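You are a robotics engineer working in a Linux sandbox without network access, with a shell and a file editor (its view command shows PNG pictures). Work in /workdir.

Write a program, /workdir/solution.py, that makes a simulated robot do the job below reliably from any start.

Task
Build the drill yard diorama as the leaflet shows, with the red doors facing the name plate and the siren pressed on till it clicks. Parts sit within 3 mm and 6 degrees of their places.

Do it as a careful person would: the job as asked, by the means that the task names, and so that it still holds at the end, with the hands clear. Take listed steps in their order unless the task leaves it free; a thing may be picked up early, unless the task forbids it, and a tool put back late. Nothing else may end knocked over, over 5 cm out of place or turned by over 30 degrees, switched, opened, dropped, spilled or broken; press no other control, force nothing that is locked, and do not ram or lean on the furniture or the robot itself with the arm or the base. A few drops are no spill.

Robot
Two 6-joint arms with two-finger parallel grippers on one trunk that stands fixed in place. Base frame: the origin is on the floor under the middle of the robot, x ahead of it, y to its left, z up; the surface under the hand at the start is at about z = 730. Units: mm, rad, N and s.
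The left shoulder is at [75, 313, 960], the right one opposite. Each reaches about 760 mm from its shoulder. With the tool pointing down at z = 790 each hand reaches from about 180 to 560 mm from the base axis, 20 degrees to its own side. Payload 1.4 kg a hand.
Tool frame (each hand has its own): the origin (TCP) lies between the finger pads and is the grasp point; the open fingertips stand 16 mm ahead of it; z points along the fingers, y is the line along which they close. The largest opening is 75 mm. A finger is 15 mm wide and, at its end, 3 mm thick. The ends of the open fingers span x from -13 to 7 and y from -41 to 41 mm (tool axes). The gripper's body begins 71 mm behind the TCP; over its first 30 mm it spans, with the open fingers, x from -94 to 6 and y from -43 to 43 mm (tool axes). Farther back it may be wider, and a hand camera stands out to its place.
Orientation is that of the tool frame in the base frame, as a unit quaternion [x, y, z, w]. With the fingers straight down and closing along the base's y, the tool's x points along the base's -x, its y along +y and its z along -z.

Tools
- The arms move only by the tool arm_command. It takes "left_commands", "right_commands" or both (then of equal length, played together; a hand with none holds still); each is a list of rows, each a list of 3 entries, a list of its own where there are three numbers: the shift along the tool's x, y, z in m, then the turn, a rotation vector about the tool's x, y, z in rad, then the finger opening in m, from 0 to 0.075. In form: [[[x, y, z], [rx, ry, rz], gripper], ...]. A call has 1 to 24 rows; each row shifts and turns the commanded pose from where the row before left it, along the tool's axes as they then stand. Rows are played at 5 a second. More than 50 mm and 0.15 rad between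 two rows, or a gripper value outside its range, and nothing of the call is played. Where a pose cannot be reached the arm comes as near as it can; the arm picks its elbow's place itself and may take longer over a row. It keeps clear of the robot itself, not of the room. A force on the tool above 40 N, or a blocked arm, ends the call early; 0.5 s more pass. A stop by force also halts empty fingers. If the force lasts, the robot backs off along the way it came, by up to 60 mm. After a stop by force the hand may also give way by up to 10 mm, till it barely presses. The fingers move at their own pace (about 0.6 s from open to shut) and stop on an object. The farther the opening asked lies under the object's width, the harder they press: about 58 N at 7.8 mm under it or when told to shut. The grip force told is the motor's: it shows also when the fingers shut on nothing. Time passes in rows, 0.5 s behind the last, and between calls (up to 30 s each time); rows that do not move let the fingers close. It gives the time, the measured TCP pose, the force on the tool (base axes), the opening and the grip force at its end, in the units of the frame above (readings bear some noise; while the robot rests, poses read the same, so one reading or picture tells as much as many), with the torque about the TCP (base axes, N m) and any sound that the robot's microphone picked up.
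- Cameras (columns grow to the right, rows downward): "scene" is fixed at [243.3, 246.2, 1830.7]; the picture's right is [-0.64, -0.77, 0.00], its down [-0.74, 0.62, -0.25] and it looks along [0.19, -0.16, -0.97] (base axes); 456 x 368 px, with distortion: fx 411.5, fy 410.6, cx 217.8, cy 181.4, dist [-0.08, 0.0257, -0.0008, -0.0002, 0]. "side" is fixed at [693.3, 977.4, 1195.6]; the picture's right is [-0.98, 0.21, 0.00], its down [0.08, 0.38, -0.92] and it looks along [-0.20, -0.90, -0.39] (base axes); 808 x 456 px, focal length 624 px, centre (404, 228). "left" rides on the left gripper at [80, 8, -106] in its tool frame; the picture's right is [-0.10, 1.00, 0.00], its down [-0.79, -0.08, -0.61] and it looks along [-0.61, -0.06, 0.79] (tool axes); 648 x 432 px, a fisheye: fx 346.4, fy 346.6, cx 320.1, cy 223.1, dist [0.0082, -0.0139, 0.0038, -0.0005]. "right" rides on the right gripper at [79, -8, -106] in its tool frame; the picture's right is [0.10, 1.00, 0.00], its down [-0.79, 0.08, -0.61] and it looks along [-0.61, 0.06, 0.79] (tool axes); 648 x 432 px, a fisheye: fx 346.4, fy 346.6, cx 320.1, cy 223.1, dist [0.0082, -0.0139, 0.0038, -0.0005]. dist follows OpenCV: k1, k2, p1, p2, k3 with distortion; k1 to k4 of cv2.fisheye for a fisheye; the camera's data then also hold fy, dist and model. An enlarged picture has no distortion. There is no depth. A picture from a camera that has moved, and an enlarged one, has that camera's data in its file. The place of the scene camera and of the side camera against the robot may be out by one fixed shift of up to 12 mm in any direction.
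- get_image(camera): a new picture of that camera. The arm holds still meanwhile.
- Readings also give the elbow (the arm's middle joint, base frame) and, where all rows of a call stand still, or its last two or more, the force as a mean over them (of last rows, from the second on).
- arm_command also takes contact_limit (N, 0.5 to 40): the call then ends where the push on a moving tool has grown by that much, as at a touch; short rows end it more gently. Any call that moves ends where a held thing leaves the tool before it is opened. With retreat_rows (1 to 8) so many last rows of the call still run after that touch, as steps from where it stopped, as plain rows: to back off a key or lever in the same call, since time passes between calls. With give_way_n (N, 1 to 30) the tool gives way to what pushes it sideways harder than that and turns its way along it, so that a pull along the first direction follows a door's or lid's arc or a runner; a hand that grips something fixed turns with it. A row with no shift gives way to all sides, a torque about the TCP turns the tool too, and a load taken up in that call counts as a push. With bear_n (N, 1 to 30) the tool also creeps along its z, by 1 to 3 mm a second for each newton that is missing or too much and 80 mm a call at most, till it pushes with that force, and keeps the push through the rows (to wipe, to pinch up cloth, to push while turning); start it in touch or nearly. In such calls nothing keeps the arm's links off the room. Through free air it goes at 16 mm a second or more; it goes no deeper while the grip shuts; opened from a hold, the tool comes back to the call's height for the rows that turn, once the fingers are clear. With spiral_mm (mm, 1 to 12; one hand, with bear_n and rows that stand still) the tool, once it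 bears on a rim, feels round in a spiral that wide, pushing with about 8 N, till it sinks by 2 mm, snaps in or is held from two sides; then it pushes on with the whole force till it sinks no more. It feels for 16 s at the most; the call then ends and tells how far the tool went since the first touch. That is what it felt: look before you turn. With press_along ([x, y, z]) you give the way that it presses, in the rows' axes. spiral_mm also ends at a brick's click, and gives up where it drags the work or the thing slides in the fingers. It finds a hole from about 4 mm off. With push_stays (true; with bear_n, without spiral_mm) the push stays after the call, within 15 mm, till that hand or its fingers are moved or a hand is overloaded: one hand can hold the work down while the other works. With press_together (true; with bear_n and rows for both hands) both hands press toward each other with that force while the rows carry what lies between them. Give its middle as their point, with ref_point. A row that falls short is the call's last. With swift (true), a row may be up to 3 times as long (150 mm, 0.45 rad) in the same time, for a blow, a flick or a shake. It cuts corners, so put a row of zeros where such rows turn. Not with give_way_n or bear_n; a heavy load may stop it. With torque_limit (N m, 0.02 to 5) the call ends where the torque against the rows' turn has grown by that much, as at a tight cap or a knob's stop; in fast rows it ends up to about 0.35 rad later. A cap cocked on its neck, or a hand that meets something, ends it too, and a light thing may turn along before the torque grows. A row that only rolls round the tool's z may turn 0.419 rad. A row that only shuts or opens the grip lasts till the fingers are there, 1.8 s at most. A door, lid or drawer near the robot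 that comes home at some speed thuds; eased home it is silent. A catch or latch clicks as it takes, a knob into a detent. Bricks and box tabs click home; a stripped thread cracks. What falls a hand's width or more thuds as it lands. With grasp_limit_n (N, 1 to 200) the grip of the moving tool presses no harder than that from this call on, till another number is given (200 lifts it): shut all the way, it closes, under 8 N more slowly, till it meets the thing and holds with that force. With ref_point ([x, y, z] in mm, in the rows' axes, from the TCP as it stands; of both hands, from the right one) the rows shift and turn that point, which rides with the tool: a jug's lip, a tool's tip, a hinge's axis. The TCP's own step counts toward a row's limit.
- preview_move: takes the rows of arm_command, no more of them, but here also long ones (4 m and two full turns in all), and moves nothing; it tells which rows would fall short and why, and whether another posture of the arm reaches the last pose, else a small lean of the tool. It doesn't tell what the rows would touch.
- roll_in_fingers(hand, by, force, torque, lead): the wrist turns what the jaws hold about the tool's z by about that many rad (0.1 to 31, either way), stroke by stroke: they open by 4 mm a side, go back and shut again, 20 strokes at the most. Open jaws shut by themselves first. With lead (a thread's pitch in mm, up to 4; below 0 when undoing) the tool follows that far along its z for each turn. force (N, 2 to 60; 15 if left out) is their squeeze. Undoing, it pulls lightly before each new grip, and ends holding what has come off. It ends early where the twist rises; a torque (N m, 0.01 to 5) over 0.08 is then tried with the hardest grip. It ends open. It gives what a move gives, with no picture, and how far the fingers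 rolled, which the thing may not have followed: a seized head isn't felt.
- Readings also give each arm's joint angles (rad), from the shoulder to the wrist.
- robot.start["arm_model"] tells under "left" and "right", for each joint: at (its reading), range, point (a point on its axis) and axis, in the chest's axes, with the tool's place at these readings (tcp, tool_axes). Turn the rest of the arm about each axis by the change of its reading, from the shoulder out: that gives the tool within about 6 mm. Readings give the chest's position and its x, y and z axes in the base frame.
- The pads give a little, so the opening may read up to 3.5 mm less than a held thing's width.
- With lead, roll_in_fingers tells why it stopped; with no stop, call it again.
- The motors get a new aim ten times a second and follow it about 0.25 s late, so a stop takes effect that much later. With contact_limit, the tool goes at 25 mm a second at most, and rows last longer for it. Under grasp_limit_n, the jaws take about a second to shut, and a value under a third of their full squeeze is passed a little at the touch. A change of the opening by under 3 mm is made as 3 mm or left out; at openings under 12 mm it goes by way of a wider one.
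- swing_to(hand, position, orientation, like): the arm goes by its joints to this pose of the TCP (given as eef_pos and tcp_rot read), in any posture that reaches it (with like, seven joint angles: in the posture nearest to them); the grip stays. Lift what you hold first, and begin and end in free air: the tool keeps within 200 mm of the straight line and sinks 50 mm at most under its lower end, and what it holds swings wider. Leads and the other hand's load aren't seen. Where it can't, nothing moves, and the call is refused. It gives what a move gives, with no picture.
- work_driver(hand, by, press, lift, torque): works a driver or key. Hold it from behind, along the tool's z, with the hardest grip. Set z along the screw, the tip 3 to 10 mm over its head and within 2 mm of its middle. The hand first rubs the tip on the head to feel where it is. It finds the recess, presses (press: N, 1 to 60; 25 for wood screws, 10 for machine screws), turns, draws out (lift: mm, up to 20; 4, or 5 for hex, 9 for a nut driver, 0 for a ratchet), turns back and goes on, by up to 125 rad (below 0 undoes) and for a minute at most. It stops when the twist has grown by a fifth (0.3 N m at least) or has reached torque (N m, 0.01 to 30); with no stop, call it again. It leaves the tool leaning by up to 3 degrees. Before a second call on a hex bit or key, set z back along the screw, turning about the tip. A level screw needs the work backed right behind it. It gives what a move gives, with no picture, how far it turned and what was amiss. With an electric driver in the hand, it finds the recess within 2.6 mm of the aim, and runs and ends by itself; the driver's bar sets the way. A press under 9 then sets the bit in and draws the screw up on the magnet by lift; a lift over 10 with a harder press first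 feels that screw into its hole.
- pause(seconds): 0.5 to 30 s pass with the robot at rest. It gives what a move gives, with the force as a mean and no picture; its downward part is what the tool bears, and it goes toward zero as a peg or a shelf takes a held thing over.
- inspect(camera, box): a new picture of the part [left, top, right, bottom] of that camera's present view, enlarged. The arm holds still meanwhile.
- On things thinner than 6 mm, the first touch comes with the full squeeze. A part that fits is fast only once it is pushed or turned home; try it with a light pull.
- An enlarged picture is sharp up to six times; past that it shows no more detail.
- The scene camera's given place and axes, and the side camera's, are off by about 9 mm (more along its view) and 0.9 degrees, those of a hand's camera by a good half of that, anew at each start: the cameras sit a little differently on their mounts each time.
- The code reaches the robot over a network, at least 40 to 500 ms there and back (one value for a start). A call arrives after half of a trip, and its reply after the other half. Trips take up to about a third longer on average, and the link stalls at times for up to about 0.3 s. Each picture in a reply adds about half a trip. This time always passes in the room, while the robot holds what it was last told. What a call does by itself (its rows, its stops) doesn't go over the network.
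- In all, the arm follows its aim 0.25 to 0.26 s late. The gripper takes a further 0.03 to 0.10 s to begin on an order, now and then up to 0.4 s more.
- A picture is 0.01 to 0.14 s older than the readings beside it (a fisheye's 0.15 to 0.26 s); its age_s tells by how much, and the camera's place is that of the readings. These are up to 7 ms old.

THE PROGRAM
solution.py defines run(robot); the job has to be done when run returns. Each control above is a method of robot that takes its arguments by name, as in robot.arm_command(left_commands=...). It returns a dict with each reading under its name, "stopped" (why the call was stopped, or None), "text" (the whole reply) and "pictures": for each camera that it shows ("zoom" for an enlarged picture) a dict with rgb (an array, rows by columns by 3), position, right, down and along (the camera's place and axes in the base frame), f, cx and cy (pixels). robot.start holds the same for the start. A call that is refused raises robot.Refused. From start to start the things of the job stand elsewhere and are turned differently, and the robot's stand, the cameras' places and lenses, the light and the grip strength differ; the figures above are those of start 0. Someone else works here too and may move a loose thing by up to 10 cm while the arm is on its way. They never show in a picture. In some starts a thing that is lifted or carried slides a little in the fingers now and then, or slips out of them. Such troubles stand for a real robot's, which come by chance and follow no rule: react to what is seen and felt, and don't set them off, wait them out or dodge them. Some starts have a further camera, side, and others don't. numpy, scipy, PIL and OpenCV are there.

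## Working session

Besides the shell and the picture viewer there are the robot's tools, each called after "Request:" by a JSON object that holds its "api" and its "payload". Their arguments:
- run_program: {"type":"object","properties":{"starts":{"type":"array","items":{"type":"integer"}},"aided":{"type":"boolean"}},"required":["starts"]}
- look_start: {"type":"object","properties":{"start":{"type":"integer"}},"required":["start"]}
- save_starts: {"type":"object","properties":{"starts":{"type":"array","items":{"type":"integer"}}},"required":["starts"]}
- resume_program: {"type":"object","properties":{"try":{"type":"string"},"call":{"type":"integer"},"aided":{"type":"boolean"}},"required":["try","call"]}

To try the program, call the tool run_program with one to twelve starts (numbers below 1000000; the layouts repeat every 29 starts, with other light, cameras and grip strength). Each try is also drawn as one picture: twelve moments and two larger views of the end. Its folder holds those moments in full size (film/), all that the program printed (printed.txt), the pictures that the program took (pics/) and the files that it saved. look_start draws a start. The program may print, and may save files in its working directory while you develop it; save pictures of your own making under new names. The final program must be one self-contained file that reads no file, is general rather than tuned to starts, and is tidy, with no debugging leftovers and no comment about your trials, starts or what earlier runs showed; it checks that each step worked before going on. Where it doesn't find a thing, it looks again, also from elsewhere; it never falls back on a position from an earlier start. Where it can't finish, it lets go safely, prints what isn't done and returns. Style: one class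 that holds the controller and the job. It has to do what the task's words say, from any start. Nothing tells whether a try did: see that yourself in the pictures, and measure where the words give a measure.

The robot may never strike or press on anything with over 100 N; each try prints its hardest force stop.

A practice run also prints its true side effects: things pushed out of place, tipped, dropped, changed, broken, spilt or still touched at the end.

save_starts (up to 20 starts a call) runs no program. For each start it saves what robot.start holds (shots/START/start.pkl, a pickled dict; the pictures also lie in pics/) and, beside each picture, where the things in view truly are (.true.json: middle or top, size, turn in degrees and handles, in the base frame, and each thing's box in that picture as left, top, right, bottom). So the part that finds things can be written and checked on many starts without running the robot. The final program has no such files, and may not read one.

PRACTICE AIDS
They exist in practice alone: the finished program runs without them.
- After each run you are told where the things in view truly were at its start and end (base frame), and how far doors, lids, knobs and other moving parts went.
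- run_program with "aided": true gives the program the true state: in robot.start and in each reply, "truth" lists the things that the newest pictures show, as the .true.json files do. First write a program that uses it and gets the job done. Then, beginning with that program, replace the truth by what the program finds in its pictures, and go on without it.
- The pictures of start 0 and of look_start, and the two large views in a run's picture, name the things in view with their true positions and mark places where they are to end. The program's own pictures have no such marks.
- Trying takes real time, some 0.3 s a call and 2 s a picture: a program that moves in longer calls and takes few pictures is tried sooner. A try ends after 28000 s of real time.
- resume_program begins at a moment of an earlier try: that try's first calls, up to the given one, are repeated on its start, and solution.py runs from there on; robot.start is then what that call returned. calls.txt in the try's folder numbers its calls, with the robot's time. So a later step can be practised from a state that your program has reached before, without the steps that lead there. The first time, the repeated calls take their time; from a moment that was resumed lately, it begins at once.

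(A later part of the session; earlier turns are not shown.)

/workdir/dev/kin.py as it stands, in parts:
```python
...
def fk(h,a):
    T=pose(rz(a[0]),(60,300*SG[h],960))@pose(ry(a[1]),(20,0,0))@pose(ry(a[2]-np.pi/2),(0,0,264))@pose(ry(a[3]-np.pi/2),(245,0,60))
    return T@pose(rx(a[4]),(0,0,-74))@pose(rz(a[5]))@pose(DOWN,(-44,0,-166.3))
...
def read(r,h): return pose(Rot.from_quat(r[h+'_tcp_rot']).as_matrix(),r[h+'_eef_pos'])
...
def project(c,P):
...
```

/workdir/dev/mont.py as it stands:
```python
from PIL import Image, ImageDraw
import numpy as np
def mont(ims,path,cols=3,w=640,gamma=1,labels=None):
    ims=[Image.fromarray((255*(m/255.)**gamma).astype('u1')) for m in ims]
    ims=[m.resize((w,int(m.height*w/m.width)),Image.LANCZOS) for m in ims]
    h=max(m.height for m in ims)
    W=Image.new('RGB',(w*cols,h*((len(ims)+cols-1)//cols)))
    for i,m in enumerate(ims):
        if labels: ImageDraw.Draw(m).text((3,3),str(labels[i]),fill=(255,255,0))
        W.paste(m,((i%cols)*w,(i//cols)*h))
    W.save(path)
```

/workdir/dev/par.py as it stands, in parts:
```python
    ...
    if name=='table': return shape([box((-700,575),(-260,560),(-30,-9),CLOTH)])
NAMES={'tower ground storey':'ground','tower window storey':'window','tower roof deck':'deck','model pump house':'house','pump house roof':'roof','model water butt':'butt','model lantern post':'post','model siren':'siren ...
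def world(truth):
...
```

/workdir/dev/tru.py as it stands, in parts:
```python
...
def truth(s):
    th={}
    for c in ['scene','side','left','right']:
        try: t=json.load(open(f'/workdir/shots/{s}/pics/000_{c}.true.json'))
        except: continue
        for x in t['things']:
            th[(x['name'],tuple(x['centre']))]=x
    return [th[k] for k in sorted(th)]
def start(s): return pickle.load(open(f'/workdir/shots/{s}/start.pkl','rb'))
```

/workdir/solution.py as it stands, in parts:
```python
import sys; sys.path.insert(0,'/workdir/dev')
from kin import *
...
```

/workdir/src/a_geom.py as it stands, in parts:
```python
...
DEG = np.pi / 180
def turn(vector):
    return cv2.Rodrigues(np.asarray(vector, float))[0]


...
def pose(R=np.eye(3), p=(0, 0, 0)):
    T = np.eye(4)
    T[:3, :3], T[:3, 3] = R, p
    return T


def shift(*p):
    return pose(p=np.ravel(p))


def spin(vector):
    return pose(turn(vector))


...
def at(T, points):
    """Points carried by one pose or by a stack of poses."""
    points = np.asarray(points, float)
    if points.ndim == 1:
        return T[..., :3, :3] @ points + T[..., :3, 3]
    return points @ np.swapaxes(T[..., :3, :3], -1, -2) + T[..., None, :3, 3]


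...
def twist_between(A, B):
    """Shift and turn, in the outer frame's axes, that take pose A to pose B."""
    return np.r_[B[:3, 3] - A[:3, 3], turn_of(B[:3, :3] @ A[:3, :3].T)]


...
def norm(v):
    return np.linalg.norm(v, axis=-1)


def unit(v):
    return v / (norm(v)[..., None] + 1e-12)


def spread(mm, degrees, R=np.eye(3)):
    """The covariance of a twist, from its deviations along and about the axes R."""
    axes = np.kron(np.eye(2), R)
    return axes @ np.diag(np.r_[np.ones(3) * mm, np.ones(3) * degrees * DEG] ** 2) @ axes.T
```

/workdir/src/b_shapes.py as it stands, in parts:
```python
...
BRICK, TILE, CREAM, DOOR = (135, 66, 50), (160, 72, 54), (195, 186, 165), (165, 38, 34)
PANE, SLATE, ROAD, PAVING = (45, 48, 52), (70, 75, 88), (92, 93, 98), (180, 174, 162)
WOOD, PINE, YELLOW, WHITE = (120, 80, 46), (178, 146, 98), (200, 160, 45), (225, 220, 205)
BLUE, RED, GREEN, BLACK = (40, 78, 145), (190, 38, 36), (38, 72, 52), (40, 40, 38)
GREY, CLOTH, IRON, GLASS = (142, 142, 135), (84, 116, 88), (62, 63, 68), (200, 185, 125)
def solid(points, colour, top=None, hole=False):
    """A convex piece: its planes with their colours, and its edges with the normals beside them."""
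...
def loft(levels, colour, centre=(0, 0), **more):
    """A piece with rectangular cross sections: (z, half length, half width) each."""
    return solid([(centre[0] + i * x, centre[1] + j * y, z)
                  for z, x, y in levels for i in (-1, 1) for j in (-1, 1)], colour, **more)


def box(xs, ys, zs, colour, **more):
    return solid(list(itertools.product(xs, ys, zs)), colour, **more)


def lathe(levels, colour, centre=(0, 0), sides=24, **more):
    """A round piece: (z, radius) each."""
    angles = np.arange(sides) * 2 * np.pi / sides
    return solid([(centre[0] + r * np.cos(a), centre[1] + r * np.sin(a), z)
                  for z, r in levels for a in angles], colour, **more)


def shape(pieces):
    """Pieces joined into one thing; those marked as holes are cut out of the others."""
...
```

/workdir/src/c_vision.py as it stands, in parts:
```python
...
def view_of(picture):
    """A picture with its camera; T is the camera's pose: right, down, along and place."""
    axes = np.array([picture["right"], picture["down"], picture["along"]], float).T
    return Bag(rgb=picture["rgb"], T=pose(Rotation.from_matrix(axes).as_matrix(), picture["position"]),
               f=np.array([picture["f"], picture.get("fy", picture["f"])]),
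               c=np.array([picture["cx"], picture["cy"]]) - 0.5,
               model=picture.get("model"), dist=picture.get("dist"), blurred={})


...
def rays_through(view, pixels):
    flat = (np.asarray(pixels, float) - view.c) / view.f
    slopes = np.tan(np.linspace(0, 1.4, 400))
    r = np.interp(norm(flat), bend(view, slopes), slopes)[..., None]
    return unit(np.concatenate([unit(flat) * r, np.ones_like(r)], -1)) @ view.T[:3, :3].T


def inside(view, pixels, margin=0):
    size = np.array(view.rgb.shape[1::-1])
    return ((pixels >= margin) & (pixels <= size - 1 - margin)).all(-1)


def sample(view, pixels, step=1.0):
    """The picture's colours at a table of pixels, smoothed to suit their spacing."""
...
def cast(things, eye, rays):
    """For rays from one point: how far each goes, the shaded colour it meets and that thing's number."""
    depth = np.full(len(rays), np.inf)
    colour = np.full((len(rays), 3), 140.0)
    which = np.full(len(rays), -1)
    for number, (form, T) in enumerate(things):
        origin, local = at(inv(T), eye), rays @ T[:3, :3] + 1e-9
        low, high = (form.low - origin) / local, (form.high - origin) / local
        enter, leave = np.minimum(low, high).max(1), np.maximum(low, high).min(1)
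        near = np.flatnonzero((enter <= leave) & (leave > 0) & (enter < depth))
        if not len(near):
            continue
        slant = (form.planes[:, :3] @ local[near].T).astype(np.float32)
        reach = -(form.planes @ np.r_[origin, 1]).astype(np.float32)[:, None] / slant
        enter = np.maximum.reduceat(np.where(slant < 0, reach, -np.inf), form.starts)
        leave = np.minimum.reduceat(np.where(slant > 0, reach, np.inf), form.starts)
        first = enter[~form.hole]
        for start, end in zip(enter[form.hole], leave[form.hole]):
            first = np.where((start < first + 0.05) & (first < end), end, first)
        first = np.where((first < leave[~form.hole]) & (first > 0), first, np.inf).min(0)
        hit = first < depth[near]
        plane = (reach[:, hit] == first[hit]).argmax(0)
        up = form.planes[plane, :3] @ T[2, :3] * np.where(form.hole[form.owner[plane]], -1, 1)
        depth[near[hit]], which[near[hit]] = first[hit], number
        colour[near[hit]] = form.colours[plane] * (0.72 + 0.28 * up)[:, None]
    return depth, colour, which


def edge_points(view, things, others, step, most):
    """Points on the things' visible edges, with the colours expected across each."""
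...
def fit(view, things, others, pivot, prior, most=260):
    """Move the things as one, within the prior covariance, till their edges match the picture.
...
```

View /tmp/a.png

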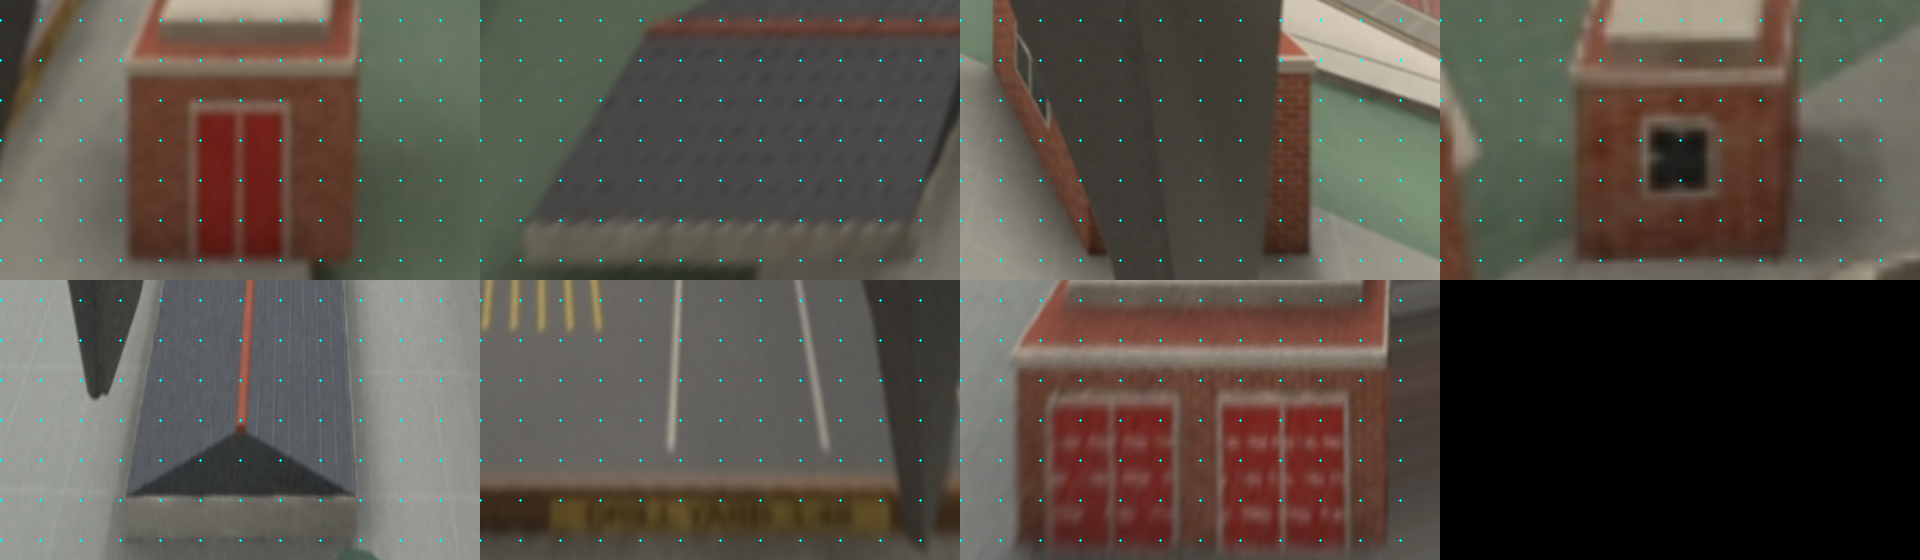

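```bash
cd /workdir
python3 - <<'E'
s=open('src/a_geom.py').read()
s=s.replace('''def spin(vector):
    return pose(turn(vector))
''','''def skew(v):
    return np.cross(np.eye(3), v)


def spin(axis, angles):
    """The pose, or the stack of poses, turned about a unit axis."""
    angles, K = np.asarray(angles, float)[..., None, None], np.pad(skew(axis), (0, 1))
    return np.eye(4) + np.sin(angles) * K + (1 - np.cos(angles)) * (K @ K)
''')
open('src/a_geom.py','w').write(s)
E
cat > src/b_things.py <<'E'
# ---------------------------------------------------------------- the kit (mm)
# Each thing's origin is the middle of its underside; doors and name plate face its -y.

TABLE_Z, BOARD_HEIGHT, BASE_HEIGHT, PLUG_HEIGHT = 730, 9, 14, 8
TOWER_SITE, HOUSE_SITE, BUTT_SITE = (-72, 24), (28, 26), (104, 34)
POST_SITES, HOLDER_SITES = ((-108, -46), (108, -46)), ((320, 30), (320, 90))
PINCH = np.array([0.5, 0, 13])  # the spot between the fingertips, in the tool's frame
DOWN = pose(np.diag([-1.0, 1, -1]))
FINGER = ((16, -6, 0, 2.8), (-9, -29, 0.8, 7.2), (-30, -48, 2, 16), (-50, -80, 4.3, 24.4), (-60, -90, 4.3, 24.4))
FINGER_FRONT = 6.5  # with FINGER's z, x of the back edge, inner and outer face


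def plug(z, x, y, centre=(0, 0)):
    return loft([(z, x, y), (z + PLUG_HEIGHT - 2, x, y), (z + PLUG_HEIGHT, x - 2, y - 2)], CREAM, centre)


def recess(x, y):
    return loft([(0, x, y), (PLUG_HEIGHT, x, y)], BRICK, hole=True)


def walls(x, y, z):
    return [loft([(0, x, y), (z - 4, x, y)], BRICK), loft([(z - 4, x, y), (z, x, y)], CREAM),
            loft([(z - 1, x - 0.7, y - 0.7), (z + 0.05, x - 0.7, y - 0.7)], TILE),
            plug(z, x - 6.3, y - 6.3), recess(x - 5.8, y - 5.8)]


def framed(face, depth, xs, zs, colour):
    """A window or door leaf in its frame, on the wall that lies so many quarter turns from the front."""
    def sheet(rim, proud, paint):
        corners = itertools.product((xs[0] + rim, xs[1] - rim), (1 - depth, -depth - proud),
                                    (zs[0] and zs[0] + rim, zs[1] - rim))
        return solid(at(spin(Z, face * np.pi / 2), list(corners)), paint)
    return [sheet(0, 0.05, CREAM), sheet(1.3, 0.1, colour)]


def doors(depth, middle, half, height):
    return [piece for xs in ((-half, 0.7), (-0.7, half))
            for piece in framed(0, depth, np.add(xs, middle), (0, height), DOOR)]


def base_pieces():
    z = BASE_HEIGHT
    pieces = [loft([(0, 130, 70), (z - 0.1, 130, 70)], WOOD), box((-42, 42), (-70.2, -69), (1.5, 11), BRASS),
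              box((-128.7, 128.7), (-7.4, 68.7), (z - 1, z), PAVING),
              box((-128.7, 128.7), (-68.7, -7.4), (z - 1, z), ROAD),
              plug(z, 21.7, 21.7, TOWER_SITE), plug(z, 39.7, 19.7, HOUSE_SITE),
              lathe([(z, 19), (z + 8, 19)], CREAM, BUTT_SITE),
              lathe([(z + 0.01, 15.7), (z + 8, 15.7)], PAVING, BUTT_SITE, hole=True)]
    for site in POST_SITES:
        pieces += [lathe([(z, 11), (z + 1.5, 11)], CREAM, site), lathe([(2, 7.5), (z + 1.5, 7.5)], IRON, site, hole=True)]
    pieces += [box((x - 0.7, x + 0.7), (-63.5, -10.8), (z - 1, z + 0.05), WHITE) for x in (-13, 28.1, 69.2)]
    pieces += [solid([(x + dx + side, y, h) for dx, y in ((0, -13.5), (10, -40.3))
                      for side in (-0.7, 0.7) for h in (z - 1, z + 0.05)], YELLOW)
               for x in -92.8 + 9.1 * np.arange(6)]
    return pieces


def fingers(opening):
    """A gripper's two fingers and its body, in the tool's frame."""
    pieces = [solid([(x, side * (opening / 2 + y), z) for z, back, *faces in pair
                     for x in (back, FINGER_FRONT) for y in faces], CARBON)
              for side in (-1, 1) for pair in zip(FINGER, FINGER[1:])]
    form = shape(pieces + [box((-90, FINGER_FRONT), (-43, 43), (-90, -55), CARBON)])
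    level = form.edges[:, :2, 2]
    form.edges, form.sharp, form.hollow = (
        values[(level.max(1) > -50) & ((level[:, 0] != level[:, 1]) | (level[:, 0] == FINGER[0][0]))]
        for values in (form.edges, form.sharp, form.hollow))
    return form


def kind(name, pieces, blocks=None, turns=1, key=None, rests=(), width=None, spots=(), sides=(0,), askew=False):
    """A sort of thing.

    blocks are boxes (two corners each) that enclose it, turns is its symmetry about z and key the colour
    that gives it away. rests are its ways to lie other than upright, as an axis and degrees. The fingers
    take it across its width at the spots (x, z), from the sides (degrees about z).
    """
    form = shape(pieces)
    blocks = np.array(blocks or [(form.low, form.high)], float)
    corners = np.vstack([piece.points for piece in pieces])
    rests = [spin(axis, degrees * DEG) for axis, degrees in ((Z, 0), *rests)]
    rests = [shift(0, 0, -at(rest, corners)[:, 2].min()) @ rest for rest in rests]
    counts = np.ceil((blocks[:, 1] - blocks[:, 0]) / 20).astype(int) + 1
    skin = [point for (low, high), count in zip(blocks, counts) if width
            for point in itertools.product(*map(np.linspace, low, high, count))]
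    return Bag(name=name, form=form, blocks=blocks, middle=(form.low + form.high) / 2, corners=corners,
               radius=norm(form.high - form.low) / 2, skin=np.array(skin), key=key, rests=rests,
               turns=spin(Z, np.arange(turns) * 2 * np.pi / turns),
               width=width, spots=spots, sides=sides, askew=askew, grasps=None)


def storey(name, trim, turns):
    return kind(name, walls(28, 28, 50) + trim, [((-28, -28, 0), (28, 28, 50)), ((-22, -22, 50), (22, 22, 58))],
                turns, BRICK, [(X, 90), (X, 180)] + [(X, -90), (Y, 90), (Y, -90)] * (turns == 1), 56,
                [(0, 26), (0, 38)], range(0, 360 // turns, 90))


ROUND = 24
STOREY = storey("storey", [], 4)
GROUND = storey("ground storey", doors(28, 0, 12.5, 39.3), 1)
WINDOW = storey("window storey", [p for k in range(4) for p in framed(k, 28, (-10.4, 10.4), (13.7, 38.7), PANE)], 4)
HOUSE_TRIM = [p for k in (1, 3) for p in framed(k, 46, (-9.4, 9.4), (16, 35.2), PANE)]
HOUSE_TRAITS = dict(blocks=[((-46, -26, 0), (46, 26, 48)), ((-40, -20, 48), (40, 20, 56))], key=BRICK, width=52,
                    rests=[(X, 90), (X, -90), (Y, 90), (Y, -90), (X, 180)],
                    spots=[(x, z) for x in (-36, -18, 0, 18, 36) for z in (24, 36)], askew=True)
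SHELL = kind("pump house", walls(46, 26, 48) + HOUSE_TRIM, turns=2, **HOUSE_TRAITS)
HOUSE = kind("pump house", walls(46, 26, 48) + HOUSE_TRIM + doors(26, -21, 16, 37) + doors(26, 21, 16, 37),
             sides=(0, 180), **HOUSE_TRAITS)
ROOF = kind("roof", [loft([(0, 49, 29), (9.6, 49, 29)], STONE), loft([(9.6, 49, 29), (25.8, 49, 0.2)], SLATE),
                     loft([(24.5, 49, 1.3), (26.6, 49, 1.3)], TILE), recess(40.2, 20.2)],
            [((-49, -29, 0), (49, 29, 10)), ((-49, -22, 10), (49, 22, 18)), ((-49, -9, 18), (49, 9, 27))],
            2, SLATE, [(X, 150), (Y, 90)], 58, [(x, z) for x in (-32, -16, 0, 16, 32) for z in (5, 6.5, 8)])
DECK = kind("roof deck", [loft([(0, 29, 29), (12, 29, 29)], STONE), recess(22.2, 22.2),
                          lathe([(12, 6.9), (24.7, 6.9)], IRON), lathe([(24.7, 4.6), (30, 4.6), (31, 3.4)], IRON)]
            + [box(*[(-28, 28), (y - 0.9, y + 0.9)][::order], (20.8, 22.6), YELLOW)
               for order in (1, -1) for y in (-27.3, 27.3)],
            [((-29, -29, 0), (29, 29, 23)), ((-7, -7, 23), (7, 7, 31))],
            4, YELLOW, [(X, 90), (X, 163)], 58, [(x, z) for x in (-14, 0, 14) for z in (5.5, 7, 9)])
SIREN = kind("siren", [lathe([(0, 9.5), (13.4, 9.5)], DOOR), lathe([(13.4, 10.6), (16.4, 5.8), (18, 1)], RED),
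                       lathe([(0, 4.8), (7, 4.8)], DOOR, hole=True)],
             turns=ROUND, key=RED, rests=[(X, 85), (X, 153)], width=20, spots=[(0, 5.5), (0, 7), (0, 9)])
BUTT = kind("water butt", [lathe([(0, 14), (1, 15), (36.2, 15), (38, 3)], BLUE)],
            turns=ROUND, key=BLUE, rests=[(X, 90), (X, 180)], width=30, spots=[(0, 19), (0, 26)])
POST = kind("lantern post", [lathe([(0, 7), (28.8, 7), (34, 2.2)], GREEN, sides=16),
                             lathe([(29, 2.2), (76.5, 2.2)], GREEN, sides=16),
                             lathe([(76.5, 3.7), (87.4, 6.8)], GLASS, sides=16),
                             lathe([(87.4, 7.6), (95, 1.5), (97, 1)], GREEN, sides=16)],
            turns=ROUND, key=GREEN, rests=[(X, 90)], width=14, spots=[(0, 20), (0, 23)])
BASE = kind("base", base_pieces(), [((-130, -70, 0), (130, 70, 14.5)), ((-94, 2, 14), (123, 53, 22))])
BOARD = kind("board", [loft([(0, 380, 160), (BOARD_HEIGHT, 380, 160)], PINE, top=GREY),
                       loft([(BOARD_HEIGHT, 15, 50), (BOARD_HEIGHT + 10, 15, 50)], PINE, (320, 60))],
             [((-380, -160, -20), (380, 160, BOARD_HEIGHT)), ((305, 10, 0), (335, 110, BOARD_HEIGHT + 10))])
TABLE = kind("table", [box((-700, 545), (-260, 560), (-20, 0), CLOTH)],
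             [((-700, -300, -100), (600, 600, 0)), ((545, -700, 0), (800, 600, 900))])
LEAFLET = kind("leaflet", [box((-210, 210), (0, 328), (-2, 0), PAPER)], key=PAPER)
LEAFLET.rests = [spin(X, 54 * DEG)]
TRUNK = kind("trunk", [box((-100, 135), (-390, 390), (800, 905), CARBON)])


E
sed -i 's/^GREY, CLOTH, IRON, GLASS = .*/&\nSTONE, BRASS, PAPER, CARBON = (165, 155, 138), (150, 115, 45), (220, 210, 195), (52, 52, 52)/; s/BLUE, RED, GREEN, BLACK = (40, 78, 145), (190, 38, 36), (38, 72, 52), (40, 40, 38)/BLUE, RED, GREEN = (40, 78, 145), (190, 38, 36), (38, 72, 52)/' src/b_shapes.py
cat > src/d_arm.py <<'E'

# ---------------------------------------------------------------- arms (mm, rad)

SIDES = {"left": 1, "right": -1}
AXES = np.array([Z, Y, Y, Y, X, Z])
UPPER_ARM, FOREARM, WRIST, HAND = 264, (245, 60), 74, np.array([-44, 0, -166.3])
LINKS = [np.eye(4), shift(20, 0, 0), shift(0, 0, UPPER_ARM) @ spin(Y, -np.pi / 2),
         shift(FOREARM[0], 0, FOREARM[1]) @ spin(Y, -np.pi / 2), shift(0, 0, -WRIST), np.eye(4)]
LOW = np.array([-1.6, -1.3, 0.38, -1.536, -1.536, -2.059])
HIGH = np.array([1.6, 2.05, 2.9, 1.536, 1.536, 2.059])
STIFFNESS = np.array([80, 80, 80, 10, 10, 10]) * 1000.0  # N mm per rad


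def shoulder(side):
    return np.array([60, 300 * side, 960.0])


def links(side, joints):
    """The frames of the six links and of the tool, for one posture or a stack of postures."""
    frames = [shift(shoulder(side))]
    for k, (link, axis) in enumerate(zip(LINKS, AXES)):
        frames.append(frames[-1] @ link @ spin(axis, joints[..., k]))
    return frames[1:] + [frames[-1] @ shift(HAND) @ DOWN]


def tool_at(side, joints):
    return links(side, joints)[-1]


def jacobian(side, joints, pivot):
    frames = np.array(links(side, joints)[:6])
    axes = np.einsum("kij,kj->ki", frames[:, :3, :3], AXES)
    return np.c_[np.cross(axes, pivot - frames[:, :3, 3]), axes].T


def joints_for(side, T):
    """The posture for a pose of the tool, or for a stack of them; not a number where it is too far."""
    level = T @ DOWN
    wrist = at(level, -HAND) - shoulder(side)
    yaw = np.arctan2(wrist[..., 1], wrist[..., 0])
    M = spin(Z, -yaw) @ level
    pitch = np.arctan2(M[..., 0, 2], M[..., 2, 2])
    out = norm(wrist[..., :2]) - LINKS[1][0, 3] + WRIST * np.sin(pitch)
    up = wrist[..., 2] + WRIST * np.cos(pitch)
    fore = np.hypot(*FOREARM)
    cosine = (out**2 + up**2 - UPPER_ARM**2 - fore**2) / (2 * UPPER_ARM * fore)
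    bent = np.arccos(np.where(abs(cosine) <= 1, cosine, np.nan))
    lean = np.arctan2(out, up) - np.arctan2(fore * np.sin(bent), UPPER_ARM + fore * cosine)
    elbow = bent + np.arctan2(FOREARM[1], FOREARM[0])
    return np.stack([yaw, lean, elbow, pitch - lean - elbow + np.pi, -np.arcsin(np.clip(M[..., 1, 2], -1, 1)),
                     np.arctan2(M[..., 1, 0], M[..., 1, 1])], -1)


def strain(joints):
    """A cost that grows near the joints' ends and is infinite past them."""
    room = np.nan_to_num(np.minimum(joints - LOW, HIGH - joints), nan=-1)
    return np.where(room.min(-1) > 0.035, (np.maximum(1 - room / 0.3, 0) ** 2).sum(-1), np.inf)


def hand_balls(inner, outer):
    """Balls (x, y, z, radius) in the tool's frame that cover the hand while its opening changes."""
    levels = np.array(FINGER)[::-1]
    balls = [(x, y, -72, 14) for x in (-5, -44, -83) for y in (-32, 0, 32)]
    balls += [(-44, 0, z, 33) for z in (-100, -133, -166)] + [(-80, 0, -98, 16), (88, 0, -117, 23)]
    balls += [(x, 0, -117, 11) for x in (0, 20, 40, 60)]
    for z in (16, 10, 2, -9, -20, -30, -40, -50, -60):
        back, near, far = (np.interp(z, levels[:, 0], column) for column in levels.T[1:])
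        balls += [(x, side * y, z, 0) for x in np.linspace(FINGER_FRONT, back, 2 + int(-back / 22))
                  for y in (inner / 2 + near, outer / 2 + far) for side in (-1, 1)]
    return np.array(balls)


def arm_balls(side, joints, hand):
    """The middles of the balls that cover a whole arm, and their radii."""
    frames = links(side, joints)
    fore = [(x, 0, FOREARM[1], 38) for x in (65, 125, 185, 245)]
    parts = ((frames[2], np.array(fore)), (frames[3], np.array([(0, 0, -40, 38), (55, 0, -WRIST, 38)])), (frames[6], hand))
    return (np.concatenate([at(T, balls[:, :3]) for T, balls in parts], -2),
            np.concatenate([balls[:, 3] for _, balls in parts]))


def gap_to(things, points, radii=0.0, most=40):
    """For each set of balls, the least gap to the blocks of the things (kind, pose), up to a most."""
    gap = np.full(len(points), float(most))
    if not len(points):
        return gap
    pad = np.max(radii) + most
    low, high = points.min(1) - pad, points.max(1) + pad
    for sort, T in things:
        for block in sort.blocks:
            middle, half = at(T, block.mean(0)), (block[1] - block[0]) / 2
            extent = abs(T[:3, :3]) @ half
            near = ((low < middle + extent) & (high > middle - extent)).all(1)
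            beyond = abs((points[near] - middle) @ T[:3, :3]) - half
            a, b, c = np.moveaxis(beyond, -1, 0)
            outside = np.sqrt(np.maximum(a, 0) ** 2 + np.maximum(b, 0) ** 2 + np.maximum(c, 0) ** 2)
            distance = outside + np.minimum(np.maximum(np.maximum(a, b), c), 0)
            gap[near] = np.minimum(gap[near], (distance - radii).min(1))
    return gap


def grasps_of(sort):
    """The tool's poses in a part's frame for taking it, what each costs and whether the fingers meet it askew."""
    if sort.grasps is None:
        slants = [(0, 0)] + [(a, b) for a in (-26, -14, 0, 14, 26) for b in (-18, 0, 18) if a or b] * sort.askew
        lowest = min(z for _, z in sort.spots)
        poses, costs, askew = [], [], []
        for side, (x, z), (yaw, roll) in itertools.product(sort.sides, sort.spots, slants):
            skewed = bool(yaw or roll)
            if skewed and (z == lowest or abs(x) < sort.form.high[0] / 2):
                continue
            leans = spin(Y, np.arange(-180, 180, 7.5) * DEG)
            T = spin(Z, side * DEG) @ shift(x, 0, z) @ spin(Z, yaw * DEG) @ spin(X, roll * DEG) @ leans
            T = T @ DOWN @ shift(-PINCH)
            balls = hand_balls(*[75 if skewed else sort.width + 12] * 2)
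            T = T[gap_to([(sort, np.eye(4))], at(T, balls[:, :3]), balls[:, 3]) > 3]
            cost = (x / 40) ** 2 + 1.5 * (z - lowest) / sort.form.high[2] + 2 * skewed + (yaw**2 + roll**2) / 300
            poses, costs, askew = poses + [T], costs + [cost] * len(T), askew + [skewed] * len(T)
        sort.grasps = Bag(poses=np.vstack(poses), costs=np.array(costs), askew=np.array(askew))
    return sort.grasps


E
cat > dev/lib.py <<'E'
import sys,glob,pickle,time
sys.path.insert(0,'/workdir/dev')
exec(compile(''.join(open(f).read() for f in sorted(glob.glob('/workdir/src/[a-y]_*.py'))),'/tmp/all.py','exec'))
open('/tmp/all.py','w').write(''.join(open(f).read() for f in sorted(glob.glob('/workdir/src/[a-y]_*.py'))))
from mont import mont
import kin,tru
np.set_printoptions(precision=2,suppress=True,linewidth=170)
def overlay(view,things,others=(),crop=None,up=1,gamma=.8,size=600):
    e=edge_points(view,list(things),list(others),1,4000)
    im=(255*(view.rgb/255.)**gamma).astype('u1'); u=project(view,e.points)
    if crop and len(u):
        c=(u.min(0)+u.max(0))/2; h=(u.max(0)-u.min(0)).max()*crop/2
        k=size/(2*h); M=np.array([[k,0,size/2-k*c[0]],[0,k,size/2-k*c[1]]])
        im=cv2.warpAffine(im,M,(size,size),flags=cv2.INTER_CUBIC); u=u*k+M[:,2]
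    elif up>1:
        im=cv2.resize(im,None,fx=up,fy=up,interpolation=cv2.INTER_CUBIC); u=(u+.5)*up-.5
    for p in u: cv2.circle(im,(int(p[0]*16),int(p[1]*16)),10,(0,255,255),-1,cv2.LINE_AA,4)
    return im
def render(view,things,k=2):
    h,w=view.rgb.shape[:2]; px=np.stack(np.meshgrid(np.arange(0,w,k),np.arange(0,h,k)),-1)
    r=rays_through(view,px).reshape(-1,3)
    return np.vstack([cast(things,view.T[:3,3],r[i:i+20000])[1] for i in range(0,len(r),20000)]).reshape(px.shape[0],-1,3).astype('u1')
NAMES={'tower ground storey':GROUND,'tower window storey':WINDOW,'tower roof deck':DECK,'model pump house':HOUSE,'pump house roof':ROOF,'model water butt':BUTT,'model lantern post':POST,'model siren':SIREN,'diorama base':BASE}
def world(truth):
    out=[]
    for t in truth:
        if t['name'] in NAMES:
            k=NAMES[t['name']]; R=spin(Z,t['yaw']*DEG)
            if t['tilt']>45: R=R@spin(X,t['tilt']*DEG)
            out.append((k,shift(t['centre'])@R@shift(-k.middle)))
    B=[T for n,T in out if n is BASE][0]@shift(0,0,-9)
    return out+[(BOARD,B),(TABLE,B)]
E
cd dev && python3 - <<'E'
from lib import *
a=np.array([.2,.5,1.4,1.,.2,-.4]); print(abs(tool_at(1,a)-kin.fk('left',a)).max(), joints_for(1,tool_at(1,a)))
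for k in (GROUND,WINDOW,HOUSE,ROOF,DECK,SIREN,BUTT,POST):
    t=time.time(); g=grasps_of(k); print(k.name,len(g.poses),g.askew.sum(),len(k.form.planes),len(k.skin),'%.2f'%(time.time()-t))
print(len(hand_balls(56,70)))
s=tru.start(0); v=view_of(s['pictures']['side']); W=world(tru.truth(0))
t=time.time(); im=render(v,[(k.form,T) for k,T in W],1); print(time.time()-t)
mont([v.rgb[130:,200:680],im[130:,200:680]],'/tmp/a.png',cols=2,w=900)
E
```

```text
1.1368683772161603e-13 [ 0.2  0.5  1.4  1.   0.2 -0.4]
ground storey 384 0 58 96 0.01
window storey 96 0 82 96 0.00
pump house 2230 1372 106 126 0.11
roof 670 0 24 120 0.02
roof deck 432 0 112 56 0.01
siren 144 0 102 18 0.00
water butt 96 0 74 27 0.00
lantern post 88 0 88 24 0.00
142
0.588782548904419
```

View /tmp/a.png

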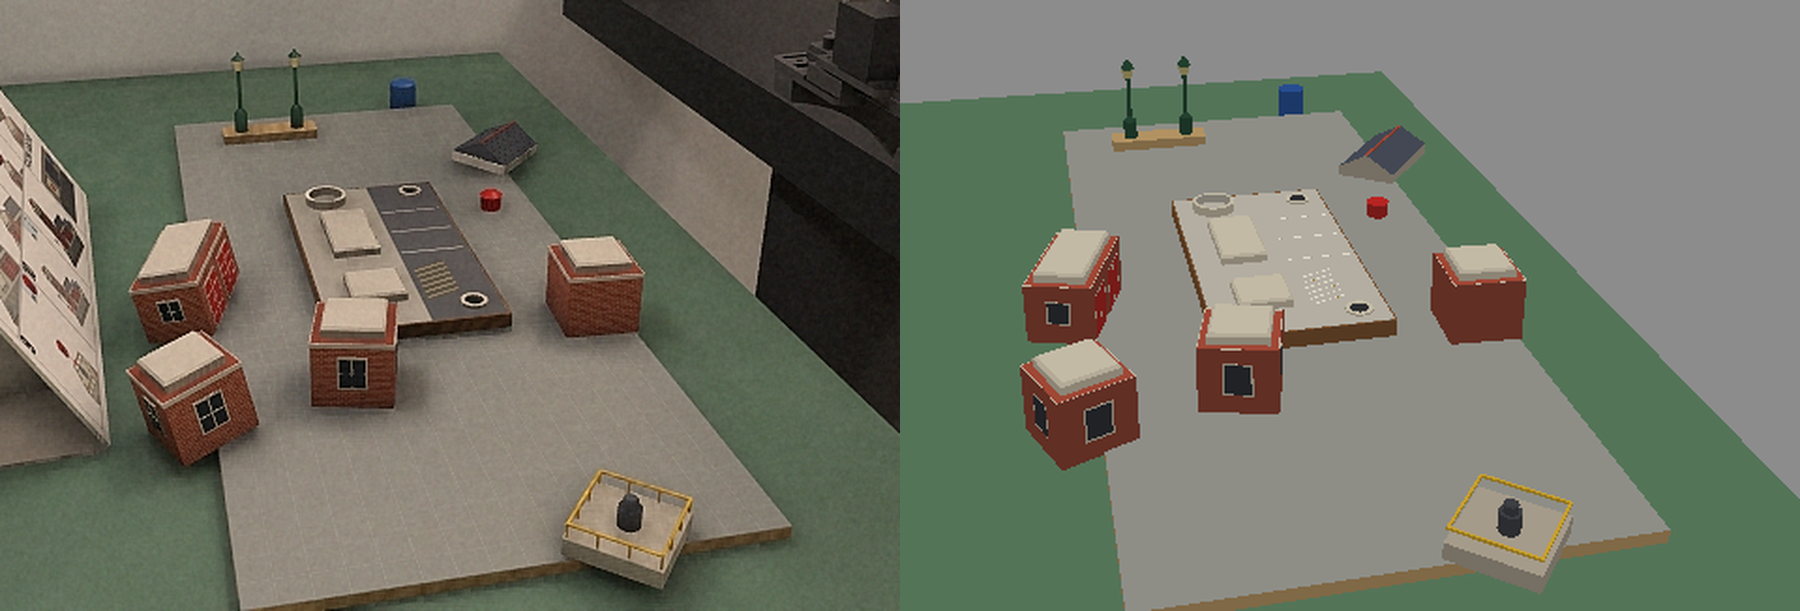

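```bash
cd /workdir && python3 - <<'E'
s=open('src/c_vision.py').read()
s=s.replace('''        first = np.where((first < leave[~form.hole]) & (first > 0), first, np.inf).min(0)
        hit = first < depth[near]
        plane = (reach[:, hit] == first[hit]).argmax(0)
''','''        first = np.where((first < leave[~form.hole]) & (first > 0), first, np.inf)
        piece, first = np.flatnonzero(~form.hole)[first.argmin(0)], first.min(0)
        hit = first < depth[near]
        own = (form.owner[:, None] == piece[hit]) | form.hole[form.owner, None]
        plane = ((reach[:, hit] == first[hit]) & own).argmax(0)
''')
s=s.replace('dist=picture.get("dist"), blurred={})','dist=picture.get("dist"), blurred={}, cast=np.zeros(3))')
s=s.rstrip('\n')+'''


def tints(rgb):
    """Brightness, red against green and yellow against blue, as logarithms."""
    return np.log(np.asarray(rgb, np.float32) + 8) @ np.array([[1 / 3, 1, 0.5], [1 / 3, -1, 0.5], [1 / 3, 0, -1]], np.float32)


TINT_SCALE = np.array([0.3, 0.14, 0.16], np.float32)


def seen_tints(view, points, grain):
    """The tints that a table of points shows, over spots of grain mm, freed of the camera's colour cast."""
    step = grain * view.f[0] / norm(points - view.T[:3, 3]).mean()
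    return tints(sample(view, project(view, points), step)) - view.cast


def balance(view, things, plain):
    """Take the picture's colour cast from where it shows the thing with the number plain."""
    height, width = view.rgb.shape[:2]
    pixels = np.stack(np.meshgrid(np.linspace(5, width - 5, 28), np.linspace(5, height - 5, 24)), -1)
    _, colour, which = cast(things, view.T[:3, 3], rays_through(view, pixels).reshape(-1, 3))
    if (which == plain).sum() > 25:
        view.cast = np.median((tints(sample(view, pixels, 2)).reshape(-1, 3) - tints(colour))[which == plain], 0)


def agreement(view, sort, T, others):
    """The share of a thing that is in plain view, and the share of that which has the right colours."""
    eye = view.T[:3, 3]
    spots = at(T, sort.form.low + SPOTS * (sort.form.high - sort.form.low))
    rays = unit(spots - eye)
    depth, colour, which = cast([(sort.form, T)], eye, rays)
    own = which == 0
    shown = own & (cast(others, eye, rays)[0] > depth) & inside(view, project(view, spots))
    if shown.sum() < 12:
        return 0.0, 0.0
    off = (seen_tints(view, spots[None, shown], 1.5)[0] - tints(colour[shown])) / TINT_SCALE
    return shown.sum() / own.sum(), np.exp(-(off**2).sum(1) / 8).mean()


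SPOTS = np.random.default_rng(1).random((500, 3))


def level_grid(centre, half, cell):
    xs, ys = (np.arange(-(h // cell), h // cell + 1) * cell for h in np.ones(2) * half)
    return centre + np.stack([*np.meshgrid(xs, ys), np.zeros((len(ys), len(xs)))], -1)


def patches(view, sort, centre, half, known, count):
    """The likeliest places, on a level around the centre, where a sort's key colour shows outside known things."""
    cell = np.clip(sort.radius / 25, 1.5, 5)
    grid, eye = level_grid(centre, half, cell), view.T[:3, 3]
    off = (seen_tints(view, grid, 1.5) - tints(np.multiply(sort.key, 0.9))) / (TINT_SCALE * (1.3, 1.2, 1.2))
    coarse = grid[::3, ::3]
    free = cast(known, eye, unit(coarse.reshape(-1, 3) - eye))[2].reshape(coarse.shape[:2]) < 0
    free = cv2.resize(cv2.erode(free.astype(np.uint8), np.ones((3, 3))), grid.shape[1::-1])
    likeness = np.exp(-0.5 * (off**2).sum(-1)) * free * inside(view, project(view, grid))
    width = min(sort.radius, 1.5 * sort.form.high[0]) / cell
    heat = cv2.GaussianBlur(likeness.astype(np.float32), (0, 0), width / 2)
    peaks = np.argwhere((heat == cv2.dilate(heat, np.ones((int(width) | 1,) * 2))) & (heat > 0.008))
    return [grid[i, j] for i, j in sorted(peaks, key=lambda p: -heat[p[0], p[1]])[:count]]


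def guesses(view, sort, rest, centre, half, ground, count=2):
    """The poses of a thing, lying in one way on the level of the centre, whose drawings best match the picture."""
    cell, eye = max(sort.radius / 16, 1.0), view.T[:3, 3]
    middle = at(rest, sort.middle)
    grid = level_grid(centre + Z * middle[2], np.add(half, 1.2 * sort.radius), cell)
    seen = np.ascontiguousarray(seen_tints(view, grid, cell) / TINT_SCALE, np.float32)
    patch = level_grid(centre + Z * middle[2], 1.2 * sort.radius, cell / 2)
    size = (len(patch) + 1) // 2
    rays = unit(patch.reshape(-1, 3) - eye)
    behind = cast(ground, eye, rays)[1]
    period = 360 // len(sort.turns) if abs(rest[2, 2]) > 0.99 else 360
    found = []
    for yaw in np.arange(0, period, 15):
        T = shift(centre) @ spin(Z, yaw * DEG) @ shift(-middle[0], -middle[1], 0) @ rest
        _, colour, which = cast([(sort.form, T)], eye, rays)
        drawn = np.where(which[:, None] == 0, colour, behind).reshape(patch.shape).astype(np.float32)
        drawn = tints(cv2.GaussianBlur(drawn, (0, 0), 1.1)[::2, ::2]) / TINT_SCALE
        mask = cv2.dilate((which == 0).reshape(patch.shape[:2]).astype(np.uint8), np.ones((11, 11)))[::2, ::2]
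        score = np.nan_to_num(cv2.matchTemplate(seen, drawn, cv2.TM_CCOEFF_NORMED, mask=mask), posinf=0)
        i, j = np.unravel_index(score.argmax(), score.shape)
        found.append((score[i, j], shift(grid[i + size // 2, j + size // 2] - centre - Z * middle[2]) @ T))
    return sorted(found, key=lambda guess: -guess[0])[:count]


def mosaic(whole, parts):
    """Enlarged pictures of one camera, joined into a single one."""
    f = parts[0].f
    corners = np.array([(corner - p.c) / p.f * f for p in parts for corner in (np.zeros(2), p.rgb.shape[1::-1])])
    size = tuple(np.ptp(corners, axis=0).astype(int))
    view = Bag(T=whole.T, f=f, c=-corners.min(0), model=None, dist=None, blurred={}, cast=whole.cast)
    pixels = np.stack(np.meshgrid(*map(np.arange, size)), -1)
    view.rgb = sample(whole, project(whole, whole.T[:3, 3] + rays_through(view, pixels))).astype(np.uint8)
    for p in parts:
        warp = np.c_[np.diag(f / p.f), view.c - p.c * f / p.f]
        cv2.warpAffine(p.rgb, warp, size, view.rgb, borderMode=cv2.BORDER_TRANSPARENT)
    return view

'''
open('src/c_vision.py','w').write(s)
E
cd dev && cat > t9.py <<'E'
from lib import *
ims=[]
for s in range(40):
    st=tru.start(s); v=view_of(st['pictures']['scene']); W=world(tru.truth(s)); B=[T for k,T in W if k is BASE][0]
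    t=time.time(); c=np.array([460,0,739.]); ground=[(BOARD.form,shift(460,0,730)@spin(Z,-np.pi/2))]
    G=guesses(v,BASE,BASE.rests[0],c,(200,300),ground,4); t1=time.time()-t
    R=[]
    for sc,T in G:
        f=fit(v,[(BASE.form,T)],[],T[:3,3],spread((8,8,3),(.5,.5,6))); R.append((f.match,sc,f.motion@T))
    m,sc,T=max(R,key=lambda r:r[0]); d=twist_between(B,T)
    print(s,'%.1f %.1fs'%(t1,time.time()-t),'m %.2f ncc %.2f'%(m,sc),d[:3].round(),round(d[5]/DEG),np.array([r[:2] for r in R]).ravel(),end=' |' if s%2==0 else '\n')
E
python3 t9.py
```

```text
0 0.4 0.5s m 0.39 ncc 0.83 [20.  8. 10.] 0 [0.39 0.83 0.38 0.63 0.38 0.53 0.08 0.44] |1 0.3 0.5s m 0.25 ncc 0.55 [ 5. 21.  2.] 0 [0.25 0.55 0.19 0.51 0.16 0.5  0.19 0.43]
2 0.3 0.5s m 0.52 ncc 0.61 [-9.  6.  0.] 1 [0.5  0.81 0.52 0.61 0.33 0.52 0.08 0.48] |3 0.3 0.5s m 0.46 ncc 0.85 [-7. -0.  5.] -1 [0.46 0.85 0.13 0.66 0.44 0.62 0.11 0.5 ]
4 0.3 0.5s m 0.34 ncc 0.58 [-0. 24.  3.] -1 [0.33 0.78 0.34 0.58 0.34 0.58 0.12 0.56] |5 0.3 0.5s m 0.38 ncc 0.67 [ 2. 16.  3.] -1 [0.38 0.67 0.21 0.55 0.14 0.51 0.1  0.46]
6 0.3 0.5s m 0.30 ncc 0.65 [-11. -13.  -1.] 0 [0.3  0.65 0.13 0.56 0.15 0.54 0.13 0.52] |7 0.3 0.5s m 0.31 ncc 0.54 [10.  5.  4.] -1 [0.31 0.56 0.31 0.54 0.13 0.53 0.1  0.52]
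8 0.3 0.4s m 0.46 ncc 0.76 [-6. -3. -1.] 0 [0.46 0.76 0.19 0.58 0.44 0.54 0.11 0.49] |9 0.3 0.5s m 0.37 ncc 0.79 [-3. 14.  4.] 0 [0.37 0.79 0.36 0.62 0.14 0.53 0.13 0.44]
10 0.3 0.5s m 0.39 ncc 0.48 [-4.  2.  7.] 0 [0.38 0.57 0.38 0.55 0.39 0.48 0.11 0.44] |11 0.3 0.5s m 0.39 ncc 0.62 [ -1. -11.  -3.] 0 [0.39 0.85 0.1  0.66 0.39 0.62 0.09 0.58]
12 0.4 0.5s m 0.39 ncc 0.87 [-40. -10.  -6.] 0 [0.39 0.87 0.38 0.52 0.39 0.52 0.15 0.45] |13 0.3 0.5s m 0.43 ncc 0.56 [-8. 10. -2.] -2 [0.41 0.74 0.43 0.56 0.41 0.53 0.11 0.41]
14 0.4 0.6s m 0.27 ncc 0.58 [-23.  -2.  -0.] 0 [0.27 0.58 0.26 0.57 0.09 0.49 0.06 0.47] |15 0.4 0.6s m 0.36 ncc 0.63 [25. 22.  9.] -1 [0.35 0.81 0.35 0.64 0.36 0.63 0.09 0.55]
16 0.3 0.5s m 0.38 ncc 0.71 [ -1. -30.   1.] 0 [0.38 0.71 0.37 0.58 0.38 0.52 0.07 0.39] |17 0.4 0.6s m 0.16 ncc 0.48 [196. 254.  -1.] 2 [0.14 0.6  0.1  0.5  0.13 0.49 0.16 0.48]
18 0.4 0.6s m 0.33 ncc 0.66 [-2. 14.  4.] 0 [0.33 0.66 0.13 0.59 0.28 0.54 0.15 0.47] |19 0.4 0.6s m 0.12 ncc 0.49 [ 40. 154.   0.] -45 [0.11 0.54 0.1  0.52 0.09 0.5  0.12 0.49]
20 0.4 0.6s m 0.41 ncc 0.54 [-15. -13.  14.] 0 [0.41 0.81 0.41 0.62 0.41 0.54 0.07 0.4 ] |21 0.4 0.6s m 0.16 ncc 0.50 [-45. 244.  -0.] 87 [0.15 0.55 0.11 0.55 0.11 0.51 0.16 0.5 ]
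22 0.4 0.6s m 0.15 ncc 0.53 [241. 163.  -1.] 95 [0.15 0.53 0.14 0.5  0.12 0.46 0.11 0.4 ] |23 0.4 0.5s m 0.22 ncc 0.47 [  5. -12.   0.] -1 [0.17 0.54 0.16 0.49 0.22 0.47 0.11 0.47]
24 0.4 0.6s m 0.18 ncc 0.59 [-143. -162.   -1.] -57 [0.18 0.59 0.15 0.56 0.18 0.52 0.17 0.5 ] |25 0.4 0.6s m 0.33 ncc 0.47 [12. -7.  4.] 1 [0.32 0.65 0.12 0.6  0.12 0.5  0.33 0.47]
26 0.4 0.6s m 0.32 ncc 0.69 [-15. -23.  -1.] 0 [0.32 0.69 0.3  0.59 0.13 0.53 0.3  0.53] |27 0.4 0.6s m 0.46 ncc 0.71 [-4.  2.  1.] 0 [0.46 0.71 0.43 0.54 0.46 0.52 0.11 0.45]
28 0.4 0.5s m 0.37 ncc 0.58 [ -9. -11.   2.] -1 [0.36 0.77 0.36 0.61 0.37 0.58 0.1  0.44] |29 0.4 0.6s m 0.44 ncc 0.51 [  8. -11.  12.] 1 [0.42 0.83 0.26 0.58 0.44 0.51 0.12 0.39]
30 0.4 0.5s m 0.26 ncc 0.51 [-20. -33.   3.] 0 [0.15 0.59 0.26 0.51 0.15 0.5  0.13 0.49] |31 0.4 0.5s m 0.36 ncc 0.62 [-22.   9.   8.] 0 [0.34 0.71 0.36 0.62 0.24 0.54 0.1  0.47]
32 0.4 0.5s m 0.15 ncc 0.56 [-235.  110.    1.] -101 [0.15 0.56 0.1  0.54 0.1  0.54 0.14 0.53] |33 0.4 0.6s m 0.15 ncc 0.55 [-137.   20.    1.] -119 [0.15 0.55 0.15 0.5  0.11 0.49 0.09 0.47]
34 0.4 0.6s m 0.11 ncc 0.60 [-188. -160.   -3.] -72 [0.11 0.6  0.1  0.53 0.09 0.53 0.09 0.49] |35 0.4 0.6s m 0.15 ncc 0.57 [15. 26.  2.] 1 [0.15 0.57 0.1  0.5  0.13 0.49 0.12 0.47]
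36 0.4 0.6s m 0.28 ncc 0.58 [ 3.  1. -2.] -1 [0.28 0.58 0.15 0.55 0.15 0.51 0.12 0.51] |37 0.4 0.6s m 0.19 ncc 0.51 [-66. 107.   2.] 76 [0.17 0.58 0.12 0.56 0.19 0.51 0.14 0.5 ]
38 0.4 0.5s m 0.16 ncc 0.48 [13. 98.  3.] 1 [0.14 0.62 0.11 0.55 0.14 0.53 0.16 0.48] |39 0.3 0.5s m 0.41 ncc 0.66 [ 1. 32.  7.] 0 [0.41 0.66 0.29 0.55 0.41 0.55 0.09 0.45]
```

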